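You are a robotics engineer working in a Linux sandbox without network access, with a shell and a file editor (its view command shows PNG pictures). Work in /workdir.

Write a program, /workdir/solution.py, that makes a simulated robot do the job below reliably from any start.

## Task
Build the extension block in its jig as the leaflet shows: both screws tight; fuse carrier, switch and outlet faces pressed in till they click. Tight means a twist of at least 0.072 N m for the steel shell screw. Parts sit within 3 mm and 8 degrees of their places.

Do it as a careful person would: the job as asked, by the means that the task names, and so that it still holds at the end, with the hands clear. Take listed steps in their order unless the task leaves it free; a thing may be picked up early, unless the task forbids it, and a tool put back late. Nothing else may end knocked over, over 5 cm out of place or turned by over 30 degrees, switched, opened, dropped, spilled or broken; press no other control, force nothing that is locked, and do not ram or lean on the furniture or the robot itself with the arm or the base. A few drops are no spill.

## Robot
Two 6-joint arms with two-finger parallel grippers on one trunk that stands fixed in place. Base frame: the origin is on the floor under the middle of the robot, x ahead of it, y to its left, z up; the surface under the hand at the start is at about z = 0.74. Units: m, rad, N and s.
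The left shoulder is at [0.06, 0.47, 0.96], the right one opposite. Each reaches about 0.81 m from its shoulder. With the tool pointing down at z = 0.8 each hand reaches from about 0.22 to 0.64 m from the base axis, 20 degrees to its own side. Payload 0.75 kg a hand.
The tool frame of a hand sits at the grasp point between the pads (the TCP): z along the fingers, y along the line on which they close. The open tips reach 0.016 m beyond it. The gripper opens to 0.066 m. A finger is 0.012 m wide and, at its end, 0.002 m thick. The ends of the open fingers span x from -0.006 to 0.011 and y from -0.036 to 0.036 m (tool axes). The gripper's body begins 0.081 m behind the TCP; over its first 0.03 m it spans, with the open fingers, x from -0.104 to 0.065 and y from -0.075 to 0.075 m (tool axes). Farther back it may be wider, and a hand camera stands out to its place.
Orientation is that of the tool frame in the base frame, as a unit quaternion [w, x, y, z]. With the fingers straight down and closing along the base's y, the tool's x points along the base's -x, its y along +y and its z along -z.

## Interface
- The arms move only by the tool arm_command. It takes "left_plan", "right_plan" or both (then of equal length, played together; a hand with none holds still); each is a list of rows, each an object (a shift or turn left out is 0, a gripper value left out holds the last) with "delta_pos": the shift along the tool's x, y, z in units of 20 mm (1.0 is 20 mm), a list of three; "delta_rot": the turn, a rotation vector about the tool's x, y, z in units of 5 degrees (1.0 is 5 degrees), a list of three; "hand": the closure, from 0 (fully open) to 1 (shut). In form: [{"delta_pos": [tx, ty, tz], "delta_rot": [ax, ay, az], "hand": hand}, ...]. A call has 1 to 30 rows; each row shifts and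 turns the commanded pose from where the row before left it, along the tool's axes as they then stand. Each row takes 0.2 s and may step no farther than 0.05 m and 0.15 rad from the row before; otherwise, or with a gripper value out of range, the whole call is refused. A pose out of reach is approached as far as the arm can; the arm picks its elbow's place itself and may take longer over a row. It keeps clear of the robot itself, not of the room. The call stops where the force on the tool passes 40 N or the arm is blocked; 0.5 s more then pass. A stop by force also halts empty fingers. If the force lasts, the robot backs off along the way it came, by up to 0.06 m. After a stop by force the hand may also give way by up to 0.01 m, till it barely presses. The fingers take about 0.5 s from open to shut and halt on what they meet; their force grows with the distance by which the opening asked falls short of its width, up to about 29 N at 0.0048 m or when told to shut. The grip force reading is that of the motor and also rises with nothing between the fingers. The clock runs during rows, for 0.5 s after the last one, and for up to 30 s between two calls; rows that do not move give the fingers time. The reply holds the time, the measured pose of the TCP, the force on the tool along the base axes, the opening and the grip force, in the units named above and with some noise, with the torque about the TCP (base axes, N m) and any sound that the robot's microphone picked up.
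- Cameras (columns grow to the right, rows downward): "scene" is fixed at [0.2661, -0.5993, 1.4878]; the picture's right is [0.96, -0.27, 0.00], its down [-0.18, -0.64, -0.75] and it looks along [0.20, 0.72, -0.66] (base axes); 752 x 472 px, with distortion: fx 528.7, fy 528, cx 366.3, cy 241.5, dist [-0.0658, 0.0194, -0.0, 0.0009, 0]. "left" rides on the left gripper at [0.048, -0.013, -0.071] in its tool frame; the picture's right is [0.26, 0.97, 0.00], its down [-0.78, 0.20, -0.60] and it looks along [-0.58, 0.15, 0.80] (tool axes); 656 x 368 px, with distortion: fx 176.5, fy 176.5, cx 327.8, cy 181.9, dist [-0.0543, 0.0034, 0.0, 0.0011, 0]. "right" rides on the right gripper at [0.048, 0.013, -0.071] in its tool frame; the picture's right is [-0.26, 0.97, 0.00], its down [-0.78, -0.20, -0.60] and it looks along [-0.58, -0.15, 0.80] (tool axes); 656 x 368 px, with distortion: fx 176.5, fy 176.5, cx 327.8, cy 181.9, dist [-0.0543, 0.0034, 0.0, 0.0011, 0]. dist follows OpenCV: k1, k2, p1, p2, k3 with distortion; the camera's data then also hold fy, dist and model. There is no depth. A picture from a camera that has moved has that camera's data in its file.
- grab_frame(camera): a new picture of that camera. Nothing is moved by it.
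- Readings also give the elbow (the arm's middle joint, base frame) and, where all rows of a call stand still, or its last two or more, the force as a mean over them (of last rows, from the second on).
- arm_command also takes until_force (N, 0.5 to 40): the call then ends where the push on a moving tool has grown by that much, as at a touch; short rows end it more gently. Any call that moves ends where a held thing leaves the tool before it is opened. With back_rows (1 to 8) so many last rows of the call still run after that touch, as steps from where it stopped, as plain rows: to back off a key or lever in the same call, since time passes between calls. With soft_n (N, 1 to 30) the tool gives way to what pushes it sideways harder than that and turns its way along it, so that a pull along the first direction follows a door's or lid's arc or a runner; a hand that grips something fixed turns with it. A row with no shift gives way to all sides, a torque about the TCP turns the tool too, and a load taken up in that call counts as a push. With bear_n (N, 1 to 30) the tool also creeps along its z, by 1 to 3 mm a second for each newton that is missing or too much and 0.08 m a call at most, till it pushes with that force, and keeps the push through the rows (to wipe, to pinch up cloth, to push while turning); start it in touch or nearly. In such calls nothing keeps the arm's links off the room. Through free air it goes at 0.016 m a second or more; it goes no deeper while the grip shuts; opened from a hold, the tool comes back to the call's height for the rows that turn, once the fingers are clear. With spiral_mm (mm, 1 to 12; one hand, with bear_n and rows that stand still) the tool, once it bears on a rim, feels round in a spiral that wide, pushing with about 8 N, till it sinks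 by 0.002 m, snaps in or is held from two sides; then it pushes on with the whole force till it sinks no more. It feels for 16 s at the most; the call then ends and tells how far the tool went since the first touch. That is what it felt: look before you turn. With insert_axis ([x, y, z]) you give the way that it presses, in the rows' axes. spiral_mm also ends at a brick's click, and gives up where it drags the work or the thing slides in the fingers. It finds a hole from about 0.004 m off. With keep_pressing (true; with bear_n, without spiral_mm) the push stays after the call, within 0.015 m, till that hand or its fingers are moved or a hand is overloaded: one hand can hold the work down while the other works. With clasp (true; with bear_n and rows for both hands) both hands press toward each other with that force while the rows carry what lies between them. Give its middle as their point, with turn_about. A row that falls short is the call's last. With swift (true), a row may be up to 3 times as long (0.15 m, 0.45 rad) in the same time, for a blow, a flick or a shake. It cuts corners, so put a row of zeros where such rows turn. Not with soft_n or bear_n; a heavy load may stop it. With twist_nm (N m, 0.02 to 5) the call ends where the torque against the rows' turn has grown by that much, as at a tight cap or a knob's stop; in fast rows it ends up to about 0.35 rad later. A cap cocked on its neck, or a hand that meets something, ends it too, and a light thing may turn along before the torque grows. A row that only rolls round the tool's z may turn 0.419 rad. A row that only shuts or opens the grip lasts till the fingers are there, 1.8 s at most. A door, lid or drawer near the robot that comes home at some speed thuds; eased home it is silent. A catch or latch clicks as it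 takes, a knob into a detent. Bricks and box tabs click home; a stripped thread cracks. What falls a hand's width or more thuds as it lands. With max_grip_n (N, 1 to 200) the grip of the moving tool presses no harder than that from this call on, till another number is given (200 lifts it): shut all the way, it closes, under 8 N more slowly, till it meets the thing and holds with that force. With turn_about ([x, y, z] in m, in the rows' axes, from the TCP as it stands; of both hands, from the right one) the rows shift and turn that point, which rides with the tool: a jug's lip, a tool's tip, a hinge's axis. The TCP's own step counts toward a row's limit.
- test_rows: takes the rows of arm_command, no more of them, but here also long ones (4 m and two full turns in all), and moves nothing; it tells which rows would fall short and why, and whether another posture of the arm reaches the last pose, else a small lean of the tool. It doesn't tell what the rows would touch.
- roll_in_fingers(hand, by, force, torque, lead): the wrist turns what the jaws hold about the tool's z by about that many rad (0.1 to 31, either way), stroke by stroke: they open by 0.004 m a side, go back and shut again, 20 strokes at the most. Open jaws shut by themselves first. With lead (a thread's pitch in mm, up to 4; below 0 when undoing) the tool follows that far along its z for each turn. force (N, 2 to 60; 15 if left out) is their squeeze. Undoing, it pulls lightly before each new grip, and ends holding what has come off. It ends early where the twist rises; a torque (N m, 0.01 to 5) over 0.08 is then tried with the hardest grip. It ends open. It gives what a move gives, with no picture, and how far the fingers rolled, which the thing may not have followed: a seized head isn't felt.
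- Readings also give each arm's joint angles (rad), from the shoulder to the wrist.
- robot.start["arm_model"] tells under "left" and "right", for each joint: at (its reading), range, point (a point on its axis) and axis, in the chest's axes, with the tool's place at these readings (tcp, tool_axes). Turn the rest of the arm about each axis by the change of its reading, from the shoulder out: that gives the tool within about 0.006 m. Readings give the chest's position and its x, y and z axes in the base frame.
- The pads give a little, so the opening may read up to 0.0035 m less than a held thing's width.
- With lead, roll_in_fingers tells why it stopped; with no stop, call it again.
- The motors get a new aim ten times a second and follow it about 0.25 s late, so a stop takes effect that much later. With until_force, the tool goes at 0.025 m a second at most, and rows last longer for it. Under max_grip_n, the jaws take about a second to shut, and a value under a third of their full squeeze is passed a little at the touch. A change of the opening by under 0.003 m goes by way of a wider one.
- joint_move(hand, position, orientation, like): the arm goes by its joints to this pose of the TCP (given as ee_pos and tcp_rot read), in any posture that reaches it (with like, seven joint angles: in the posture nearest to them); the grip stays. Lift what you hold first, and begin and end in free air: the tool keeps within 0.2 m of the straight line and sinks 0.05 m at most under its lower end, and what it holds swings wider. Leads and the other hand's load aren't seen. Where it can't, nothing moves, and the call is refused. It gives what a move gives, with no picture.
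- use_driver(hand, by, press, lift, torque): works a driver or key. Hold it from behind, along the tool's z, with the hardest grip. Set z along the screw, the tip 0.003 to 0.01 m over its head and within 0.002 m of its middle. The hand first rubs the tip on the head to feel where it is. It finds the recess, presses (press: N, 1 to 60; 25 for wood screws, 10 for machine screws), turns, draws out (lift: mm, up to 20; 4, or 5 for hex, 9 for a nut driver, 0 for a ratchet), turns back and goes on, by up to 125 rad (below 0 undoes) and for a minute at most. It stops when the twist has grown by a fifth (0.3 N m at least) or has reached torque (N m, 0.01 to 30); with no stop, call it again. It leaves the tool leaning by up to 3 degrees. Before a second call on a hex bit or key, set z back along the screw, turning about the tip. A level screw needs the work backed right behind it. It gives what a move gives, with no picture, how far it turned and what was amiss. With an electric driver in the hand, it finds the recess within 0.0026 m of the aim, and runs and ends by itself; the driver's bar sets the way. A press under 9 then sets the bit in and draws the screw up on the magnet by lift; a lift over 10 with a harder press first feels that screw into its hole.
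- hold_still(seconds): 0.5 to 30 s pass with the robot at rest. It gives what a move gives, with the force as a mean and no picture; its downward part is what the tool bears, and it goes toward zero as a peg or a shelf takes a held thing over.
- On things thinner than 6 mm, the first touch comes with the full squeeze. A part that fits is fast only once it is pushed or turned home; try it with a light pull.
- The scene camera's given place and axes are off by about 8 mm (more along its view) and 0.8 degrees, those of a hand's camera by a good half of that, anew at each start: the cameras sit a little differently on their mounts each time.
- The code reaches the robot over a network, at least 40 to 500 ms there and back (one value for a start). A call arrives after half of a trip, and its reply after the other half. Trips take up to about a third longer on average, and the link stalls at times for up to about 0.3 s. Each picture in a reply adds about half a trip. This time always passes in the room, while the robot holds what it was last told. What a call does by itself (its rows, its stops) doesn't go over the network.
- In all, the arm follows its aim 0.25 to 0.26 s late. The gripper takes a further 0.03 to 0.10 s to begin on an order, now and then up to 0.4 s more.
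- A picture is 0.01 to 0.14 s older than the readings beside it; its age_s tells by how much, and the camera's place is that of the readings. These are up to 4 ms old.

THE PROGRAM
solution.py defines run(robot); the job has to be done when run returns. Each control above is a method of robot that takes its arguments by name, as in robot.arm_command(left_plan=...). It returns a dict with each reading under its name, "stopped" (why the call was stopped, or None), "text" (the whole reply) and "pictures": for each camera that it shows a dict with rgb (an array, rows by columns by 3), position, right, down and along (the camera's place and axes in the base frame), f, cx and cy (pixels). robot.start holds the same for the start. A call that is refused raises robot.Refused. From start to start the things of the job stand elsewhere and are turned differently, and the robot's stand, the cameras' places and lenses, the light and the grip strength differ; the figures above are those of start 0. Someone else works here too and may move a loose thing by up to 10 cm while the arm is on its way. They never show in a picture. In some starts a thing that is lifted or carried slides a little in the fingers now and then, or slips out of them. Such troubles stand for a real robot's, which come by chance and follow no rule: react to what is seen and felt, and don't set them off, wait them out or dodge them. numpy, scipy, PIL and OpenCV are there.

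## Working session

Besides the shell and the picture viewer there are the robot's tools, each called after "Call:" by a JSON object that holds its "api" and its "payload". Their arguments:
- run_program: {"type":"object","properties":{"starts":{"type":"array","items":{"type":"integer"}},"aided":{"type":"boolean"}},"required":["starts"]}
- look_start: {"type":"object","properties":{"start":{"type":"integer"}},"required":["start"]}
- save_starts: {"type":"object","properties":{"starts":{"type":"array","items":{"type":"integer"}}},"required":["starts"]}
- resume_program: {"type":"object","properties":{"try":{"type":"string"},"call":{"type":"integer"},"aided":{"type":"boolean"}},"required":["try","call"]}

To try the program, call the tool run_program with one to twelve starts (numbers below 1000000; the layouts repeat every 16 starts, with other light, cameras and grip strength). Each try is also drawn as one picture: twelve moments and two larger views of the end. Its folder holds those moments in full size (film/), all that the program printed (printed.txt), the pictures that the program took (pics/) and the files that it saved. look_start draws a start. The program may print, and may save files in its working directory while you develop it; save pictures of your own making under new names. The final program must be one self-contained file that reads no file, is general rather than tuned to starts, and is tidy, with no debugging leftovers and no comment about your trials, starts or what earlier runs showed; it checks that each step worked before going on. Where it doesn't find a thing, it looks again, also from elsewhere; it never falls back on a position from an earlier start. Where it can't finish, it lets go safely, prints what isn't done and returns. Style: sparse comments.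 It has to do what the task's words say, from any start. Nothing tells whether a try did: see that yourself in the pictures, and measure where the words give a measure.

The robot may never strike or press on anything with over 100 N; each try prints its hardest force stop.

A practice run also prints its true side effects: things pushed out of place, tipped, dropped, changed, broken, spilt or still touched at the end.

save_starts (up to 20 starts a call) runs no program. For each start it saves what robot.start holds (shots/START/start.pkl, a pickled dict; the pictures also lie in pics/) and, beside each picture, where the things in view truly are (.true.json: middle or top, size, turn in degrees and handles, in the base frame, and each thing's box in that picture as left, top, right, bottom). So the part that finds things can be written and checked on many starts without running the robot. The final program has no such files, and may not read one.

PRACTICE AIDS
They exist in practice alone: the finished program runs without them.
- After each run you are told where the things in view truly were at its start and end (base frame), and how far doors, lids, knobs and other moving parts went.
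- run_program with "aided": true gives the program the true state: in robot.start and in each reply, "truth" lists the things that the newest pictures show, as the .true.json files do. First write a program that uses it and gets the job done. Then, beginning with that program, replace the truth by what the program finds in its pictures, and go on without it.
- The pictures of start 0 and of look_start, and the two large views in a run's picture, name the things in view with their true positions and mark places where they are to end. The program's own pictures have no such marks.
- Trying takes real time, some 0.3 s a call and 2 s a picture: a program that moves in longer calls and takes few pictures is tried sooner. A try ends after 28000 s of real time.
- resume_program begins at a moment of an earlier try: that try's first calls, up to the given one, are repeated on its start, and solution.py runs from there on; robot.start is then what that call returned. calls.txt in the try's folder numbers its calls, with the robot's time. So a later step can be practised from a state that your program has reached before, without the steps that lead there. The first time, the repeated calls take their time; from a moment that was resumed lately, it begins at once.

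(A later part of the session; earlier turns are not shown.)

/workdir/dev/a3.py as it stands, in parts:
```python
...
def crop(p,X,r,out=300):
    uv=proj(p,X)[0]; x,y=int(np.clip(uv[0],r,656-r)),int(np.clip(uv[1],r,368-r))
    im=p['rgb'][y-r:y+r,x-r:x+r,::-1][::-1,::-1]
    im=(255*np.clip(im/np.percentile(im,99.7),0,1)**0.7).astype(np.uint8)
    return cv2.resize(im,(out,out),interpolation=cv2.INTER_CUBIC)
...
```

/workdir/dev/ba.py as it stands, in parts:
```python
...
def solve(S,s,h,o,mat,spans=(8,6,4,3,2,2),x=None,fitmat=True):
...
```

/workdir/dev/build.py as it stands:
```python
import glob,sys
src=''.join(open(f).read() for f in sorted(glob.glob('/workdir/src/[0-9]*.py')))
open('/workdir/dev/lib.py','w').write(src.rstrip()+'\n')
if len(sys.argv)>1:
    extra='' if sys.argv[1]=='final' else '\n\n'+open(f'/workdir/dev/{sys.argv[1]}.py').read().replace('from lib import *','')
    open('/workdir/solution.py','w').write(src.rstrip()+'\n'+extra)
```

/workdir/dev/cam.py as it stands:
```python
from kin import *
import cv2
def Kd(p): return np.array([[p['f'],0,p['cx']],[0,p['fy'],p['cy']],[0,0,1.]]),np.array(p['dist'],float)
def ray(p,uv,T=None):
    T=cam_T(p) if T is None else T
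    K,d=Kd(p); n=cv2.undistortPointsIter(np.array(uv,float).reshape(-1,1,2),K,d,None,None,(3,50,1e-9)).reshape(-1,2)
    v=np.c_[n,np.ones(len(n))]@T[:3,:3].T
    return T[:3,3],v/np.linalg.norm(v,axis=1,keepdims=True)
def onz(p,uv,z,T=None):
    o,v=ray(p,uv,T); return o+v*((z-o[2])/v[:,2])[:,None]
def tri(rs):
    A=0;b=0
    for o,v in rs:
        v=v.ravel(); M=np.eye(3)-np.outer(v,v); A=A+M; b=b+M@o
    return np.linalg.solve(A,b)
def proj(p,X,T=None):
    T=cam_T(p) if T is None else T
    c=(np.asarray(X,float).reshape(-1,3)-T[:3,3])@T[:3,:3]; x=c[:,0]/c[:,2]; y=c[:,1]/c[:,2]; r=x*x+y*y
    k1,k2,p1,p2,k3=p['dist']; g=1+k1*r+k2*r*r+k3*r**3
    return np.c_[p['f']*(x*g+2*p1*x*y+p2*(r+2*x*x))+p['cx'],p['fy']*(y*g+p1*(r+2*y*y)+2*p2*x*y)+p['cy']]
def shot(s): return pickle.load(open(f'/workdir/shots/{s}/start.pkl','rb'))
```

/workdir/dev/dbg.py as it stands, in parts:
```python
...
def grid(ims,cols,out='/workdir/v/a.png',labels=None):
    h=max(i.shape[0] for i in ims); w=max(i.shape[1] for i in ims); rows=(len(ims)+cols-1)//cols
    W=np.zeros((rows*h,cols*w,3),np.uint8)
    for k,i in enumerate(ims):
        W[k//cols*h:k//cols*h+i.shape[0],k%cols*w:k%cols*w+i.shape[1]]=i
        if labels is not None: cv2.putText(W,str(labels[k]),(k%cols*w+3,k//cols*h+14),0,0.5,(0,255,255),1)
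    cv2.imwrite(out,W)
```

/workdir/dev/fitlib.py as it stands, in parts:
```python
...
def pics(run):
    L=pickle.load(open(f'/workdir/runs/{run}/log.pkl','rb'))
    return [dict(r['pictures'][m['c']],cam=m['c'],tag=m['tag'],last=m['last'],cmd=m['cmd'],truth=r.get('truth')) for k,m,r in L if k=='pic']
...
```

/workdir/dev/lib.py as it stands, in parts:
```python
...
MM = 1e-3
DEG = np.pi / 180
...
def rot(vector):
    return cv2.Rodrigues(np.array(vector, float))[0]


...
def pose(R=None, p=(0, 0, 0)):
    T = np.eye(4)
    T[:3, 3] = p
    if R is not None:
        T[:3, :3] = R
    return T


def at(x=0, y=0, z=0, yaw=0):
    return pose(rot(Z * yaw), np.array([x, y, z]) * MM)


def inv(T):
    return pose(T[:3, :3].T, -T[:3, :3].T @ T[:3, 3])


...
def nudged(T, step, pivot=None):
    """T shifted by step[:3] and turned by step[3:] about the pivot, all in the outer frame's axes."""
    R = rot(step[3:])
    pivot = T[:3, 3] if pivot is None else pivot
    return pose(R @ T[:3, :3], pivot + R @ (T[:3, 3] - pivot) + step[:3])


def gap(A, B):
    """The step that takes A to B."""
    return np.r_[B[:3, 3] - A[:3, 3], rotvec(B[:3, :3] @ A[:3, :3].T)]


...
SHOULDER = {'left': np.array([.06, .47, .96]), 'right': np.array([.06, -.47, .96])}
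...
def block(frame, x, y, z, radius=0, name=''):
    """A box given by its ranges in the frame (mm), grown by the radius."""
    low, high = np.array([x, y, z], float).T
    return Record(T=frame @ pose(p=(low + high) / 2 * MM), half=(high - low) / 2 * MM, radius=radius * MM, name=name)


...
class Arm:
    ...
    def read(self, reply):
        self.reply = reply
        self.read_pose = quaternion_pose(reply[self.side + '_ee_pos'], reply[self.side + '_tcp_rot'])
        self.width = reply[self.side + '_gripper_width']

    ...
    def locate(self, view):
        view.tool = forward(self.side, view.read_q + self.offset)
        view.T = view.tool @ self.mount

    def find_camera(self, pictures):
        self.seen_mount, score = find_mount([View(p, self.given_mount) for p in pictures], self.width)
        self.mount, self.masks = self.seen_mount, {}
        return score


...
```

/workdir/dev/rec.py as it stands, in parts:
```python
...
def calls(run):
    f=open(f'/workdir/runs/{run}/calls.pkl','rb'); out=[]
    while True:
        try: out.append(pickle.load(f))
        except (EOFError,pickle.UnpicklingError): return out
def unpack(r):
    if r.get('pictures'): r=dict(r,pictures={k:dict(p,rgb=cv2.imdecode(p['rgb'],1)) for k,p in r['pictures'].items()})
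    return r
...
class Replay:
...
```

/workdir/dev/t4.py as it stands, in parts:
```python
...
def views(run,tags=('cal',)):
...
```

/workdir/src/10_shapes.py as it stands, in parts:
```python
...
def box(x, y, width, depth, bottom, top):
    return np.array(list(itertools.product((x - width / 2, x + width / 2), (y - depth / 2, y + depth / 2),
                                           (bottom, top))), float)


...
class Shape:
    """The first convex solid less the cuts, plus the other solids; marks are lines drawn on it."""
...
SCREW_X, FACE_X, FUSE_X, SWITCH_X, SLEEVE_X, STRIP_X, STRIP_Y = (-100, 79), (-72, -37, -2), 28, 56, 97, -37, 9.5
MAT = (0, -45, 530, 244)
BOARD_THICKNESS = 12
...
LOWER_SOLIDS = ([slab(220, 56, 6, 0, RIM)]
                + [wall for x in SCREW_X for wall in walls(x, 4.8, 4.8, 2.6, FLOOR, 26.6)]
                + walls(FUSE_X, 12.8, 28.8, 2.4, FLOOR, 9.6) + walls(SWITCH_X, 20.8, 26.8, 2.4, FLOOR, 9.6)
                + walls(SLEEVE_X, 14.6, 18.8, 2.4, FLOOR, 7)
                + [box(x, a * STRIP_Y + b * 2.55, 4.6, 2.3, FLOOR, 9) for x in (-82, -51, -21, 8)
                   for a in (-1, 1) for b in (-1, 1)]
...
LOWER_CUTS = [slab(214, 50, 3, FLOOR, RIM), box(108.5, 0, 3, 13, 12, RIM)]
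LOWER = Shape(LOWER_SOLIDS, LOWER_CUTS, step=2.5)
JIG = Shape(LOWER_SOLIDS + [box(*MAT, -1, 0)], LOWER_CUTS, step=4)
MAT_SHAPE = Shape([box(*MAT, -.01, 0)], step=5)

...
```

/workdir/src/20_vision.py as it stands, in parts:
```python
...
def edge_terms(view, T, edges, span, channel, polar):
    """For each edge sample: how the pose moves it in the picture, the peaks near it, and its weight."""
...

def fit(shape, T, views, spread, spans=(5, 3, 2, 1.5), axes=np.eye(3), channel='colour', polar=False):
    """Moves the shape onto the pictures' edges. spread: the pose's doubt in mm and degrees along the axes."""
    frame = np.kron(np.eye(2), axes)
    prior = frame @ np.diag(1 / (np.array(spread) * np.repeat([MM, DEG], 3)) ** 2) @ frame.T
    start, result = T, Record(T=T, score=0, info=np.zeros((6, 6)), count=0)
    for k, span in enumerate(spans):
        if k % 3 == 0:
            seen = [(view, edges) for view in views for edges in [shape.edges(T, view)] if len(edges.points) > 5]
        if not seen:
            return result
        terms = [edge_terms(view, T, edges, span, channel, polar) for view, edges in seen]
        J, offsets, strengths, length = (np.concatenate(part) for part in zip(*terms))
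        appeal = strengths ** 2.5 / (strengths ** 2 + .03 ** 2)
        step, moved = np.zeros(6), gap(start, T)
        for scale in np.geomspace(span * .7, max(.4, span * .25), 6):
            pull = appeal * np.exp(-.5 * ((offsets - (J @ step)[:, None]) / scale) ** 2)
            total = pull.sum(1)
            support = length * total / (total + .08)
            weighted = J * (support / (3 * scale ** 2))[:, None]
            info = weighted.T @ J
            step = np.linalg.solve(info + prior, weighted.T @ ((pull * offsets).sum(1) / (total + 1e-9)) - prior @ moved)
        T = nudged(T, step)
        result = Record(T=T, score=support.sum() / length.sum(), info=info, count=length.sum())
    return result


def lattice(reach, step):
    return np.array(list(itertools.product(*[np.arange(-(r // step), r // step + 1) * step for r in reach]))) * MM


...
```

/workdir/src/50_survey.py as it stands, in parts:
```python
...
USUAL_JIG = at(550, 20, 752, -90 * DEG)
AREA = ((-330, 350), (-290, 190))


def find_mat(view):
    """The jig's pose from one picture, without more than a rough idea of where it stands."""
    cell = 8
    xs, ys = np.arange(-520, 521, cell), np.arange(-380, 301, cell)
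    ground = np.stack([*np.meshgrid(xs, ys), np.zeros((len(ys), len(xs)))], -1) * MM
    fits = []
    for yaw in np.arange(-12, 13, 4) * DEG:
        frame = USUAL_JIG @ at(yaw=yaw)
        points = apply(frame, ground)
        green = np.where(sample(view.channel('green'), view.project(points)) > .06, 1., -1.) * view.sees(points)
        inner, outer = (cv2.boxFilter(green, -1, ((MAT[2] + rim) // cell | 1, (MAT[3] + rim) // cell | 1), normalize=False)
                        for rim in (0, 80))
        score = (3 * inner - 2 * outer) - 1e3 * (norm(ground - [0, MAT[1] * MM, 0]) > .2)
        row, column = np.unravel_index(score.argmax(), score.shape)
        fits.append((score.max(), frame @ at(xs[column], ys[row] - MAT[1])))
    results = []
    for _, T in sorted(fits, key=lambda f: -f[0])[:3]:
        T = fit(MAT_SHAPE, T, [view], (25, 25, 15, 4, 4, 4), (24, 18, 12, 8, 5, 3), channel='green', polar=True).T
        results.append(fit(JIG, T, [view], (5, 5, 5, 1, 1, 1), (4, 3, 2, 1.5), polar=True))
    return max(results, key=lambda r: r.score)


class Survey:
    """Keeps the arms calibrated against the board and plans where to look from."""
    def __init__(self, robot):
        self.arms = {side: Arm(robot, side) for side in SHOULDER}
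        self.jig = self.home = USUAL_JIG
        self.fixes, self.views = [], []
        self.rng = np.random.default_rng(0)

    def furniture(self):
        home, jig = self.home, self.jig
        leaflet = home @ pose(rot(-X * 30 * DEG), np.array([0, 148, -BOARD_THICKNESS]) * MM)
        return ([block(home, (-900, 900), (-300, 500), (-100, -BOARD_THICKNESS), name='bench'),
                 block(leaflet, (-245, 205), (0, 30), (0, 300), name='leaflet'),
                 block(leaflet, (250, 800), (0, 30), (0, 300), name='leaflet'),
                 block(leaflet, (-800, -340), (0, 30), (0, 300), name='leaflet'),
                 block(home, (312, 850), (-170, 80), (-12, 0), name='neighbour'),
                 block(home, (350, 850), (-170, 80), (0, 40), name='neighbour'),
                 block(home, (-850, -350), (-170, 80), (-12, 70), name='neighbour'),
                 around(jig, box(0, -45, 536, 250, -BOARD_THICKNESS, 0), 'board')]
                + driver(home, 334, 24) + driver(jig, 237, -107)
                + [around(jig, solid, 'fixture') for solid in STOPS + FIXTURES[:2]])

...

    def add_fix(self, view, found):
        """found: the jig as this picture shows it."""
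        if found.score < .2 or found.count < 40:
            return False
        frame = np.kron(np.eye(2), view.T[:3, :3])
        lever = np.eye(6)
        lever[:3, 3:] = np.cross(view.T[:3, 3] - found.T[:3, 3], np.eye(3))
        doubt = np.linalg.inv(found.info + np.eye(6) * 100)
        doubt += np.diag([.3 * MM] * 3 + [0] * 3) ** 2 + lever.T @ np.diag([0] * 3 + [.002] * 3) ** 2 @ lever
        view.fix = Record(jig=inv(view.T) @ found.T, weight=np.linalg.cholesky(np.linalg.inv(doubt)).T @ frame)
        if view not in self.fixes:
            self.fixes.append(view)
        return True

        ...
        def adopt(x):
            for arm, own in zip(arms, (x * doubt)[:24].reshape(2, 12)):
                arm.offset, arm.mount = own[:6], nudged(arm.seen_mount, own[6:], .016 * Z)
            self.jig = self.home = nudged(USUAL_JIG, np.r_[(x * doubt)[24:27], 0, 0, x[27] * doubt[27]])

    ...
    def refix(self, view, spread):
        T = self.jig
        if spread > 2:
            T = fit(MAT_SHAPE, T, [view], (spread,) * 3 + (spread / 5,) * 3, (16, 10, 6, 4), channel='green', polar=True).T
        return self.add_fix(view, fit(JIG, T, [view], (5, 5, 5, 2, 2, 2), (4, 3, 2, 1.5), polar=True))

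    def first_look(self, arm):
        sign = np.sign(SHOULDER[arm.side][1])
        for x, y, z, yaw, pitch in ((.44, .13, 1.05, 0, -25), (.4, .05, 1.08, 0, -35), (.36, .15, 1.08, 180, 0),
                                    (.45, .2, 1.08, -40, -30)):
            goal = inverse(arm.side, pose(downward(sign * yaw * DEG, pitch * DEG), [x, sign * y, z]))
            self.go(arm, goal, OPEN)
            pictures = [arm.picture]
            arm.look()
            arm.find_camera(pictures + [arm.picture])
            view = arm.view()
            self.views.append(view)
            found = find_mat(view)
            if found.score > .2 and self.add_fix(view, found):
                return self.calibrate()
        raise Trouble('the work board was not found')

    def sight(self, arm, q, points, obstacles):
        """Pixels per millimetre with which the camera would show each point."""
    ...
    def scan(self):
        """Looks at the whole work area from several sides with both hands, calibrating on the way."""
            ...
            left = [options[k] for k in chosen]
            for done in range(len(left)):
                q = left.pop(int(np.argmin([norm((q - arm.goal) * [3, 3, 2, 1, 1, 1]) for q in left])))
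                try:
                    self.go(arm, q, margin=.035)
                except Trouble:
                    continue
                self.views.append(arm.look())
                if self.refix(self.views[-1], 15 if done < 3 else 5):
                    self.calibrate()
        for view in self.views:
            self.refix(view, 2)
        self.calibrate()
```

```bash
cd /workdir/dev; python3 - <<'E'
import re
p='/workdir/src/20_vision.py'; s=open(p).read()
a=s.index('def fit(shape'); b=s.index('def lattice')
s=s[:a]+'''def pull_to_edges(terms, span, prior, moved):
    """The step that best takes the samples to their peaks, its certainty, and each sample's support."""
    J, offsets, strengths, length = (np.concatenate(part) for part in zip(*terms))
    appeal = strengths ** 2.5 / (strengths ** 2 + .03 ** 2)
    step = np.zeros(len(prior))
    for scale in np.geomspace(span * .7, max(.4, span * .25), 6):
        pull = appeal * np.exp(-.5 * ((offsets - (J @ step)[:, None]) / scale) ** 2)
        total = pull.sum(1)
        support = length * total / (total + .08)
        weighted = J * (support / (3 * scale ** 2))[:, None]
        info = weighted.T @ J
        step = np.linalg.solve(info + prior, weighted.T @ ((pull * offsets).sum(1) / (total + 1e-9)) - prior @ moved)
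    return step, Record(info=info, score=support.sum() / length.sum(), count=length.sum())


def certainty(spread, axes=np.eye(3)):
    """spread: a pose's doubt in mm and degrees along the axes."""
    frame = np.kron(np.eye(2), axes)
    return frame @ np.diag(1 / (np.array(spread) * np.repeat([MM, DEG], 3)) ** 2) @ frame.T


def fit(shape, T, views, spread, spans=(5, 3, 2, 1.5), axes=np.eye(3), channel='colour', polar=False):
    """Moves the shape onto the pictures' edges."""
    start, result = T, Record(T=T, score=0, info=np.zeros((6, 6)), count=0)
    for k, span in enumerate(spans):
        if k % 3 == 0:
            seen = [(view, edges) for view in views for edges in [shape.edges(T, view)] if len(edges.points) > 5]
        if seen:
            terms = [edge_terms(view, T, edges, span, channel, polar) for view, edges in seen]
            step, result = pull_to_edges(terms, span, certainty(spread, axes), gap(start, T))
            result.T = T = nudged(T, step)
    return result


'''+s[b:]
open(p,'w').write(s)
p='/workdir/src/10_shapes.py'; s=open(p).read()
s=s.replace("MAT = (0, -45, 530, 244)","MAT = (0, -45, 526, 240)").replace("JIG = Shape(LOWER_SOLIDS + [box(*MAT, -1, 0)], LOWER_CUTS, step=4)\n","")
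open(p,'w').write(s)
p='/workdir/src/50_survey.py'; s=open(p).read()
s=s.replace('''        T = fit(MAT_SHAPE, T, [view], (25, 25, 15, 4, 4, 4), (24, 18, 12, 8, 5, 3), channel='green', polar=True).T
        results.append(fit(JIG, T, [view], (5, 5, 5, 1, 1, 1), (4, 3, 2, 1.5), polar=True))
    return max(results, key=lambda r: r.score)
''','''        results.append(fit(MAT_SHAPE, T, [view], (25, 25, 15, 4, 4, 4), (24, 18, 12, 8, 5, 3), channel='green', polar=True))
    return max(results, key=lambda r: r.score)
''')
a=s.index('    def add_fix'); b=s.index('    def first_look')
s=s[:a]+'''    def adopt(self, x):
        """x: joint offsets, camera mounts and the jig's pose, each in units of its doubt."""
        self.solution, x = x, x * DOUBT
        for arm, own in zip(self.arms.values(), x[:24].reshape(2, 12)):
            arm.goal = arm.goal - arm.offset + own[:6]
            arm.offset, arm.mount = own[:6], nudged(arm.seen_mount, own[6:], .016 * Z)
        self.jig = self.home = nudged(USUAL_JIG, np.r_[x[24:27], 0, 0, x[27]])
        for view in self.views:
            view.arm.locate(view)

    def slopes(self):
        """How the jig moves, as each view has it, with the calibration's unknowns."""
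        x, jig, cameras, columns = self.solution, self.jig, [view.T for view in self.views], []
        for change in np.eye(len(x)) * .01:
            self.adopt(x + change)
            columns.append([gap(jig, T @ inv(view.T) @ self.jig) * 100 for T, view in zip(cameras, self.views)])
        self.adopt(x)
        return np.transpose(columns, (1, 2, 0))

    def calibrate(self, spans, shell=True):
        """Brings the mat's and the lower shell's edges into place in all views at once."""
        slopes = self.slopes()
        for span in spans:
            terms = []
            for view, slope in zip(self.views, slopes):
                for shape, channel in [(MAT_SHAPE, 'green')] + [(LOWER, 'colour')] * (shell and span < 7):
                    edges = shape.edges(self.jig, view)
                    if len(edges.points) > 5:
                        J, *rest = edge_terms(view, self.jig, edges, span, channel, True)
                        terms.append((J @ slope, *rest))
            self.adopt(self.solution + pull_to_edges(terms, span, np.eye(len(DOUBT)) * 4, self.solution)[0])

    def start_from(self, view, jig):
        """Makes the calibration agree with the jig as the newest view shows it."""
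        seen, weight = inv(view.T) @ jig, certainty((1, 1, 1, .5, .5, .5))
        for _ in range(3):
            slopes = self.slopes()
            info = np.eye(len(DOUBT)) + sum(slope.T @ weight @ slope for slope in slopes)
            pull = slopes[-1].T @ weight @ gap(self.jig, view.T @ seen)
            self.adopt(self.solution + np.linalg.solve(info, pull - self.solution))

'''+s[b:]
s=s.replace('''            self.views.append(view)
            found = find_mat(view)
            if found.score > .2 and self.add_fix(view, found):
                return self.calibrate()
''','''            found = find_mat(view)
            if found.score > .5:
                self.views.append(view)
                self.start_from(view, found.T)
                return self.calibrate((6, 4, 3))
''')
a=s.index('                if self.refix(self.views[-1]')
s=s[:a]+'''                self.calibrate((16, 10, 6) if done < 3 else (8, 4))
        self.calibrate((4, 3, 2, 1.5))


'''
s=s.replace("self.fixes, self.views = [], []","self.views, self.solution = [], np.zeros(len(DOUBT))")
s=s.replace("AREA = ((-330, 350), (-290, 190))\n","AREA = ((-330, 350), (-290, 190))\nDOUBT = np.r_[np.tile([.025] * 3 + [.06] * 3 + [.0006] * 3 + [.004] * 3, 2), .1, .1, .002, .1]\n")
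s=s.replace('''        leaflet = home @ pose(rot(-X * 30 * DEG), np.array([0, 148, -BOARD_THICKNESS]) * MM)
''','''        leaflet = home @ pose(rot(-X * 30 * DEG), np.array([0, 128, -BOARD_THICKNESS]) * MM)
''').replace("(-245, 205), (0, 30)","(-245, 245), (0, 30)").replace("(-800, -340), (0, 30)","(-800, -320), (-20, 30)").replace('''block(home, (-850, -350), (-170, 80), (-12, 70), name='neighbour'),''','''block(home, (-770, -330), (-150, 50), (-12, 0), name='neighbour'),
                 block(home, (-770, -348), (-150, 50), (0, 42), name='neighbour'),''').replace("(250, 800), (0, 30)","(250, 830), (-10, 30)")
open(p,'w').write(s)
E
python3 build.py; cat > g1.py <<'E'
from dbg import *
from rec import *
TRUE={0:(550,45),2:(550,45),3:(600,-55),7:(550,-5),9:(550,45),11:(550,45)}
for s in map(int,sys.argv[1:]):
    S=Survey(Replay(f'007_start{s}')); t=time.time()
    of=find_mat
    import lib
    def fm(v):
        r=of(v); print(' mat',round(r.score,2),round(r.count),end=''); return r
    lib.find_mat=fm
    try: S.scan()
    except End as e: print(e)
    print('\n',s,(gap(at(*TRUE[s],752,-90*DEG),S.jig)*1e3).round(1),round(time.time()-t))
    for a in S.arms.values(): print(a.side,(a.offset*1e3).round(0),(gap(a.seen_mount,a.mount)*1e3).round(1))
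    print([(round(f.score,2),(gap(S.jig,f.T)[:3]*1e3).round(1).tolist()) for v in S.views for f in [fit(LOWER,S.jig,[v],(2,2,2,.1,.1,.1),(3,2,1.5),polar=True)] if f.count>100])
    for v in S.views: v.cache={}
    pickle.dump(S,open(f'S7_{s}.pkl','wb'))
E
(python3 g1.py 0 2 3 > o1.txt 2>&1 & python3 g1.py 7 9 11 > o2.txt 2>&1; wait); cat o1.txt o2.txt
```

```text
 mat 0.67 371diverged at 17: grab_frame vs arm_command

 0 [ 0.7 -4.5 -0.2  0.   0.  -8. ] 5
left [ -0.  -1.  -5. -22.  -5.  21.] [ 0.  -0.5  0.2 -1.9 -5.4  0.1]
right [-0. -0. -0. -0. -0. -0.] [-0. -0. -0.  0.  0.  0.]
[(np.float64(0.29), [0.7, 0.2, 1.1]), (np.float64(0.44), [-0.0, -0.3, 0.3]), (np.float64(0.27), [-0.5, 0.0, 1.3]), (np.float64(0.4), [-0.4, -0.0, 0.5]), (np.float64(0.39), [-0.4, 0.2, 1.5])]
 mat 0.69 352 mat 0.65 367diverged at 28: arm_command vs grab_frame

 2 [ 5.2 -0.1 -0.3  0.   0.  -5.3] 11
left [ -6.   1.  -8.  12. -25.   7.] [-0.1  0.7  0.2  0.7 -3.3  0. ]
right [  0.   4.  -6. -24. -12. -47.] [-0.   0.1 -0.4 -1.1  1.4 -0.2]
[(np.float64(0.31), [0.6, 0.8, 1.3]), (np.float64(0.44), [0.2, -0.4, 0.2]), (np.float64(0.31), [-0.6, -0.1, 1.2]), (np.float64(0.26), [-1.0, -0.2, 1.7]), (np.float64(0.42), [0.3, 0.3, 0.1]), (np.float64(0.37), [-1.1, 0.1, 1.6]), (np.float64(0.35), [-0.2, -0.3, 1.2]), (np.float64(0.33), [0.5, 0.0, 0.5]), (np.float64(0.42), [-0.1, -0.2, 0.3])]
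 mat 0.74 425diverged at 13: arm_command vs grab_frame

 3 [ 1.9  7.2  0.7  0.   0.  12.7] 4
left [ -0.  10. -16.  30.  45.  72.] [-0.3  1.   0.   4.4  0.4  0.3]
right [0. 0. 0. 0. 0. 0.] [0. 0. 0. 0. 0. 0.]
[(np.float64(0.47), [0.2, -0.0, 0.1]), (np.float64(0.53), [0.2, -0.4, -0.4]), (np.float64(0.5), [-0.2, 0.2, 0.5]), (np.float64(0.53), [-0.2, 0.3, 0.4])]
 mat 0.67 364diverged at 19: arm_command vs arm_command

 7 [ -8.2  -9.6   1.3   0.    0.  -17.2] 5
left [  2.  -3.  -4. -60.   5.   8.] [ 0.3  0.4 -0.4 -0.9 -4.7  0. ]
right [-0. -0. -0. -0. -0. -0.] [-0. -0. -0.  0.  0.  0.]
[(np.float64(0.41), [0.6, -0.0, 0.2]), (np.float64(0.43), [0.7, -0.6, 0.8]), (np.float64(0.51), [0.1, -0.1, -0.0]), (np.float64(0.5), [-0.4, -0.2, 0.4]), (np.float64(0.49), [0.0, 0.1, 0.5]), (np.float64(0.56), [-0.0, -0.4, 1.2])]
 mat 0.76 345 mat 0.66 365diverged at 26: arm_command vs grab_frame

 9 [ 3.1 -0.6  0.3  0.   0.  -4. ] 12
left [ -5.   3.  -5.  13. -15. -23.] [-0.3 -0.1  0.   0.9  1.5 -0.1]
right [-31.  -5.  -0.  53.  13. -17.] [ 0.1  0.1  0.1 -1.6 -1.5 -0.1]
[(np.float64(0.53), [0.2, 0.4, -0.6]), (np.float64(0.54), [0.1, -0.4, 0.4]), (np.float64(0.55), [0.5, -0.5, -0.3]), (np.float64(0.52), [0.1, -1.1, 0.4]), (np.float64(0.58), [0.1, -0.4, 0.0]), (np.float64(0.59), [-0.1, -0.2, -0.2]), (np.float64(0.58), [0.1, -0.2, 0.4]), (np.float64(0.35), [0.4, 0.2, 0.4]), (np.float64(0.47), [-0.3, 0.3, 0.6]), (np.float64(0.29), [-0.5, -1.7, 1.4])]
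 mat 0.78 381 mat 0.72 351diverged at 26: grab_frame vs arm_command

 11 [ 6.1 -4.5 -0.9  0.   0.  -8.9] 10
left [  9.   1.  -2. -51. -42. -65.] [-1.   0.6 -0.2  0.6 -1.6 -0.3]
right [-28.  -1.   1.  33.   8. -36.] [ 0.1  0.   0.   0.7 -0.1 -0.2]
[(np.float64(0.52), [0.4, -0.1, -1.1]), (np.float64(0.59), [0.5, -0.5, 0.0]), (np.float64(0.53), [0.8, -0.7, -0.0]), (np.float64(0.57), [0.2, -0.5, -0.6]), (np.float64(0.61), [-0.4, -0.8, -0.5]), (np.float64(0.57), [0.1, -0.9, 0.3]), (np.float64(0.57), [-0.2, 0.6, 0.1]), (np.float64(0.45), [0.3, 0.5, -0.4]), (np.float64(0.58), [0.0, 0.3, 0.3])]
```

```bash
cd /workdir/dev; cat > g1.py <<'E'
from dbg import *
from rec import *
def load(run):
    L=calls(run); S=Survey(Record(start=unpack(L[0][2]))); n={h:0 for h in SHOULDER}; S.truth={}
    for name,kw,r in L:
        for t in r.get('truth',[]): S.truth[t['name'],tuple(np.round(t['centre'],2))]=t
        if name=='arm_command':
            for a in S.arms.values(): a.read(r); a.goal=a.q
        if name=='grab_frame':
            a=S.arms[kw['camera']]; old=a.picture; a.picture=unpack(r)['pictures'][a.side]; n[a.side]+=1
            if n[a.side]==1:
                a.find_camera([old,a.picture]); v=a.view(); f=find_mat(v); S.views.append(v); S.start_from(v,f.T); S.calibrate((6,4,3))
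            else:
                S.views.append(a.view()); S.calibrate((16,10,6) if n[a.side]<5 else (8,4))
    S.calibrate((4,3,2,1.5)); return S
if __name__=='__main__':
  for s in map(int,sys.argv[1:]):
    t=time.time(); S=load(f'007_start{s}'); c=[t for k,t in S.truth.items() if k[0]=='lower block shell'][0]['centre']
    print(s,(gap(at(c[0]*1e3,c[1]*1e3,752,-90*DEG),S.jig)*1e3).round(1),round(time.time()-t))
    for a in S.arms.values(): print(a.side,(a.offset*1e3).round(0),(gap(a.seen_mount,a.mount)*1e3).round(1))
    print(*[(gap(S.jig,f.T)[:3]*1e3).round(1).tolist() for v in S.views for f in [fit(LOWER,S.jig,[v],(2,2,2,.1,.1,.1),(3,2,1.5),polar=True)] if f.count>100])
    for v in S.views: v.cache={}
    pickle.dump(S,open(f'S7_{s}.pkl','wb'))
E
(python3 g1.py 0 2 3 > o1.txt 2>&1 & python3 g1.py 7 9 11 > o2.txt 2>&1; wait); cat o1.txt o2.txt
```

```text
0 [ 0.8 -3.2 -0.5  0.   0.  -8.5] 17
left [  2.   0.  -4. -21.  -5.  23.] [ 0.4 -0.7 -0.1 -2.2 -6.9  0.1]
right [-39.   2. -10.  79.  50.  42.] [-0.6  1.1  0.1  6.4 -0.3  0.2]
[0.7, 0.5, 0.9] [0.5, -0.3, -0.1] [-0.5, -0.2, 1.2] [-0.2, -0.1, 0.4] [-0.5, 0.1, 1.3] [0.4, 1.1, -0.2] [0.2, -0.1, -0.1] [-0.1, 0.1, 0.3] [1.0, 1.0, 1.2] [-0.2, -0.0, 1.0] [-0.0, 0.6, 0.7] [0.1, 0.6, 1.0]
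2 [ 3.7 -2.4  0.7  0.   0.  -7.7] 20
left [-10.  -3.  -6.  11. -24.   6.] [-0.6  1.1  0.7  1.5 -3.2  0. ]
right [  4.  -1.   3. -25. -13. -39.] [ 0.7  0.4 -2.2 -0.7  2.8 -0.2]
[0.2, 1.1, 1.2] [-0.2, -0.3, 0.3] [-0.5, 0.0, 1.2] [-0.8, 0.5, 1.7] [0.1, 0.9, 0.3] [-1.0, 0.5, 1.8] [-0.3, -0.5, 1.5] [0.3, 1.7, 0.9] [-0.2, -0.3, 0.7] [-0.0, -0.7, 1.6] [0.1, -0.0, 0.2] [-0.6, 0.6, -0.2] [-0.2, -0.2, 0.2]
3 [ 0.5  5.7  0.9  0.   0.  10.3] 19
left [ -2.  11. -18.  32.  47.  72.] [-1.3  1.3 -0.4  2.2  0.6  0.3]
right [  8.   1.  -5.   3. -15.  30.] [ 0.8  0.4 -1.3 -1.2 -3.3  0.1]
[0.0, 0.3, 0.0] [-0.1, -0.5, -0.2] [0.0, 0.2, 0.2] [-0.3, 0.3, 0.5] [0.5, 0.3, 0.4] [-0.2, 0.5, 0.3] [0.0, 0.8, 0.1] [0.4, 0.2, -0.2] [0.4, 0.2, 1.0] [0.2, 0.0, -0.2] [-0.0, 0.2, -0.3] [-0.2, 0.0, 0.3]
7 [-1.8 -2.3  0.6  0.   0.  -5.5] 19
left [ 17.  -0.  -7. -60.   8.   9.] [ 0.5  0.5 -0.5 -0.8 -5.8  0. ]
right [-27.  -4.   4.  61.  23. -39.] [ 0.6  0.2 -1.2  3.9 -1.9 -0.2]
[0.6, 0.2, -0.3] [1.1, -0.7, 0.6] [0.7, -0.2, -0.6] [0.0, -0.2, 0.1] [0.1, 0.1, 0.1] [-0.0, -0.2, 1.0] [0.5, 0.9, -0.9] [0.3, 0.6, -0.2] [-0.2, 1.2, 0.6] [-0.0, -0.1, 0.0] [0.2, 0.4, 0.3] [0.3, -0.4, 0.0] [0.2, 0.1, 0.2]
9 [ 1.2 -2.6  0.1  0.   0.  -8.6] 19
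left [ -9.   3.  -4.  13. -15. -23.] [-0.4 -0.1  0.   0.9  1.7 -0.1]
right [-27.  -5.   4.  50.  15.  -4.] [-0.5  0.8 -0.8 -0.8 -2.4 -0. ]
[0.3, 0.5, -0.8] [0.2, -0.4, 0.1] [0.6, -0.3, -0.5] [0.2, -0.8, 0.3] [0.1, -0.2, -0.1] [-0.2, -0.1, -0.3] [0.1, -0.2, 0.1] [0.0, 1.0, 0.2] [-0.3, 0.7, 0.6] [-0.7, -1.4, 1.4] [0.3, -0.2, 1.0] [0.2, 0.2, 0.9] [-0.1, 0.0, 0.2]
11 [  4.6  -6.2  -2.1   0.    0.  -12.8] 14
left [  6.   3.  -1. -51. -44. -64.] [-1.2  0.9 -0.7  1.7 -0.7 -0.3]
right [-27.  -1.   7.  35.   6. -30.] [-0.3  0.9 -0.8  2.6  1.4 -0.1]
[0.5, 0.0, -1.2] [0.5, -0.6, -0.4] [0.7, -0.6, -0.1] [0.1, -0.2, -0.5] [-0.5, -0.6, -0.5] [0.3, -0.5, 0.1] [-0.4, 0.6, -0.0] [0.1, 1.5, -0.0] [0.2, 0.3, 0.2] [0.3, 0.1, -0.2] [0.3, -0.1, -0.4] [-0.0, 0.1, 0.2] [-0.0, 0.1, -0.1]
```

```bash
cd /workdir/dev; cat a3.py | head -30; grep -n "def pics" -A16 fitlib.py; grep -n "def adjust" -A30 fitlib.py
```

```text
from fitlib import *
import sys
def crop(p,X,r,out=300):
    uv=proj(p,X)[0]; x,y=int(np.clip(uv[0],r,656-r)),int(np.clip(uv[1],r,368-r))
    im=p['rgb'][y-r:y+r,x-r:x+r,::-1][::-1,::-1]
    im=(255*np.clip(im/np.percentile(im,99.7),0,1)**0.7).astype(np.uint8)
    return cv2.resize(im,(out,out),interpolation=cv2.INTER_CUBIC)
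if __name__=='__main__':
    P0=pics('006_start0'); P2=pics('006_start2'); P9=pics('006_start9')
    ims=[crop(p,[.478,.155,.762],55) for p in P0[0:5]]+[crop(p,[.332,-.036,.75],55) for p in P2[13:18]]+[crop(p,[.492,.057,.767],55) for p in P0[5:9]]+[crop(P2[18],[.332,-.036,.75],55)]
    grid(ims,5,'/workdir/v/a.png')
126:def pics(run):
127-    L=pickle.load(open(f'/workdir/runs/{run}/log.pkl','rb'))
128-    return [dict(r['pictures'][m['c']],cam=m['c'],tag=m['tag'],last=m['last'],cmd=m['cmd'],truth=r.get('truth')) for k,m,r in L if k=='pic']
129-def dark_mask(ps):
130-    m=np.percentile([p['rgb'].max(2) for p in ps],70,axis=0)<95
131-    n,l,st,_=cv2.connectedComponentsWithStats(m.astype(np.uint8)); m=np.isin(l,[i for i in range(1,n) if st[i,4]>3000])
132-    return cv2.dilate(m.astype(np.uint8),np.ones((7,7),np.uint8))>0
133-
134-def allv(d): return np.vstack([d['solids'][0],*d.get('cuts',()),*d['solids'][1:],*[np.array(m,float) for m in d.get('marks',())]])/1e3
135-def adjust(build,par,free,views,iters=4,rngs=(2,1.5),polf=None,step=1.5,psig=1.0,verbose=True):
136-    """views: dicts with p, C, mask, sig"""
137-    par=dict(par); p0=dict(par); bias={}
138-    for it in range(iters):
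139-        M=Model(**build(par),step=step); V0=allv(build(par)); dV=[]
140-        for k in free:
141-            d=(allv(build({**par,k:par[k]+.01}))-V0)/.01; r=M.ref[M.I[:,0]]; dV.append(d[r[:,0]]*(1-M.FR[:,None])+d[r[:,1]]*M.FR[:,None])
142-        dV=np.array(dV); n=len(free)+1; A=np.eye(n)/psig**2; b=np.r_[[(p0[k]-par[k])/psig**2 for k in free],0]; sc=[]; rs=[]; keep=[]
135:def adjust(build,par,free,views,iters=4,rngs=(2,1.5),polf=None,step=1.5,psig=1.0,verbose=True):
136-    """views: dicts with p, C, mask, sig"""
137-    par=dict(par); p0=dict(par); bias={}
138-    for it in range(iters):
139-        M=Model(**build(par),step=step); V0=allv(build(par)); dV=[]
140-        for k in free:
141-            d=(allv(build({**par,k:par[k]+.01}))-V0)/.01; r=M.ref[M.I[:,0]]; dV.append(d[r[:,0]]*(1-M.FR[:,None])+d[r[:,1]]*M.FR[:,None])
142-        dV=np.array(dV); n=len(free)+1; A=np.eye(n)/psig**2; b=np.r_[[(p0[k]-par[k])/psig**2 for k in free],0]; sc=[]; rs=[]; keep=[]
143-        for v in views:
144-            v['C'],i=fit(M,v['C'],v['p'],v.get('sig',(.003,)*3+(.02,)*3),rngs,v.get('mask'),polf); v['i']=i
145-            if i is None: continue
146-            J=jac(v['p'],v['C'],i['X'],i['n'],np.zeros(3)); Jp=np.c_[np.einsum('kni,ni->nk',dV[:,i['e']['i']],J[:,:3]),-np.sign(i['sg'])]
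147-            w=i['w']/0.3; Hc=J.T@(J*w[:,None])+np.diag(1/np.array(v.get('sig',(.003,)*3+(.02,)*3))**2); B=J.T@(Jp*w[:,None]); y=i['y']
148-            A+=Jp.T@(Jp*w[:,None])-B.T@np.linalg.solve(Hc,B); b+=Jp.T@(w*y)-B.T@np.linalg.solve(Hc,J.T@(w*y)); sc.append(i['score']); rs.append(np.sqrt((w*y*y).sum()/w.sum()))
149-        x=np.linalg.solve(A,b); sd=np.sqrt(np.diag(np.linalg.inv(A)))
150-        for k,d in zip(free,x): par[k]+=d*1.3
151-        if verbose and it==iters-1: print('score',np.round(sc,2),'rms %.2f'%np.mean(rs),'bias %.2f'%x[-1]); print(' '.join('%s=%.2f(%.2f)'%(k,par[k],s) for k,s in zip(free,sd)))
152-    return par
```

```bash
cd /workdir/dev; cat > a9.py <<'E'
from a3 import *
P0=pics('006_start0'); P2=pics('006_start2'); P9=pics('006_start9')
c=lambda P,X,r=48:[crop(p,X,r,270) for p in P]
ims=c(P0[0:3],[.478,.155,.762])+c(P2[13:16],[.332,-.036,.75])+c(P0[5:7],[.492,.057,.767])+c(P2[5:7],[.615,.111,.768])+c(P9[0:2],[.361,.033,.756])+c(P0[9:12],[.369,.198,.753],55)+c(P2[8:9],[.457,.156,.758],55)+c(P2[0:2],[.377,.135,.75],35)
grid(ims,6,'/workdir/v/a.png')
E
python3 a9.py
```

```text
(no output)
```

View /workdir/v/a.png

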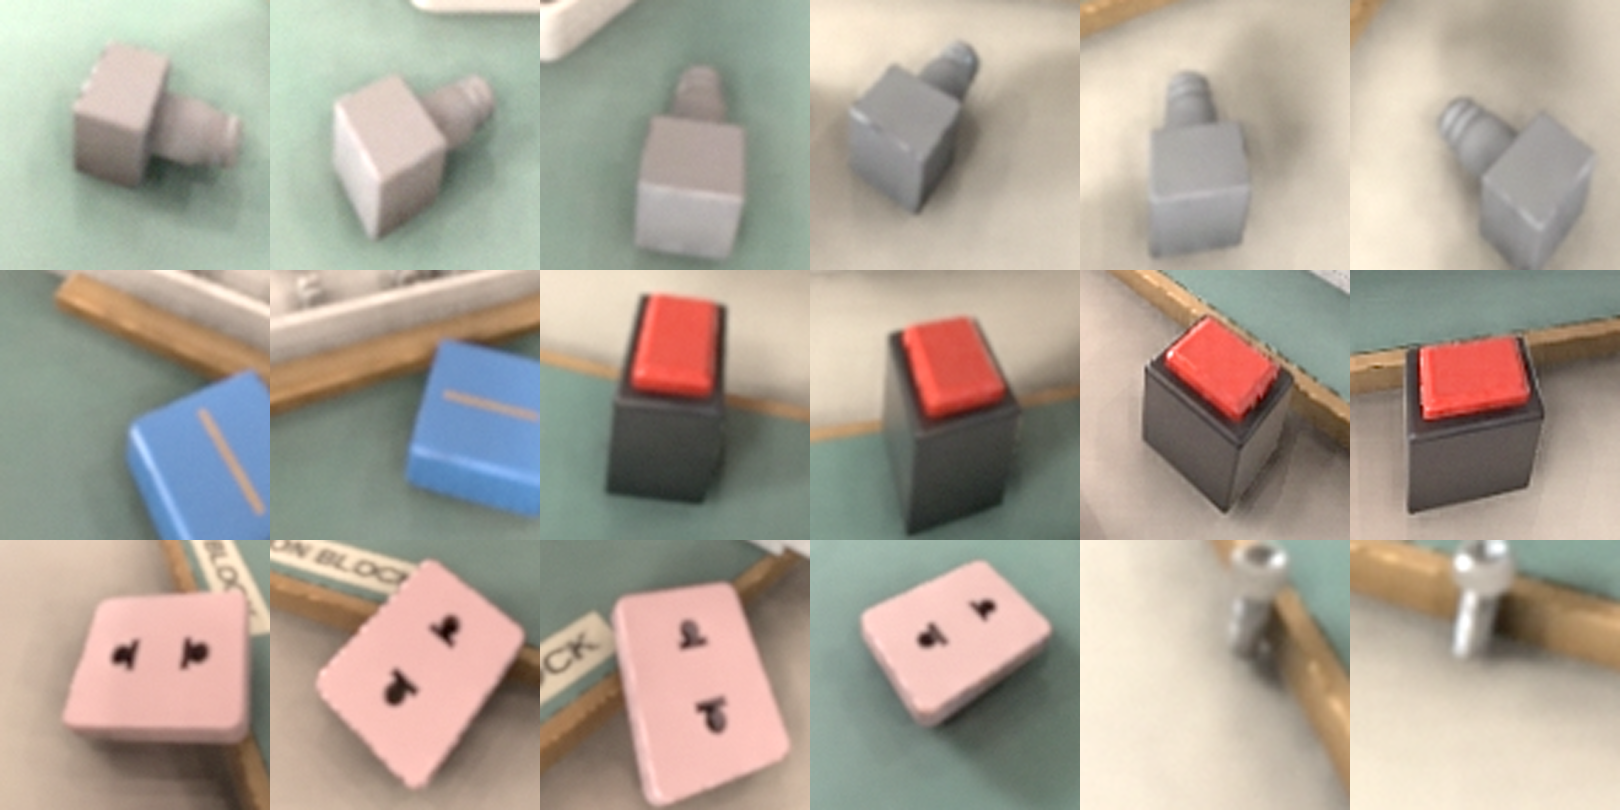

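```bash
cd /workdir/dev; cat > a9.py <<'E'
from a3 import *
P0=pics('006_start0')
def top(p,a,b,c,d,k=2.2): return cv2.resize((255*np.clip(p['rgb'][a:b,c:d,::-1][::-1,::-1]/np.percentile(p['rgb'][a:b,c:d],99.7),0,1)**.7).astype(np.uint8),None,fx=k,fy=k,interpolation=cv2.INTER_CUBIC)
ims=[top(P0[k],0,170,150,520) for k in (15,20,25,26,27,29)]
grid(ims,2,'/workdir/v/a.png')
E
python3 a9.py
```

```text
(no output)
```

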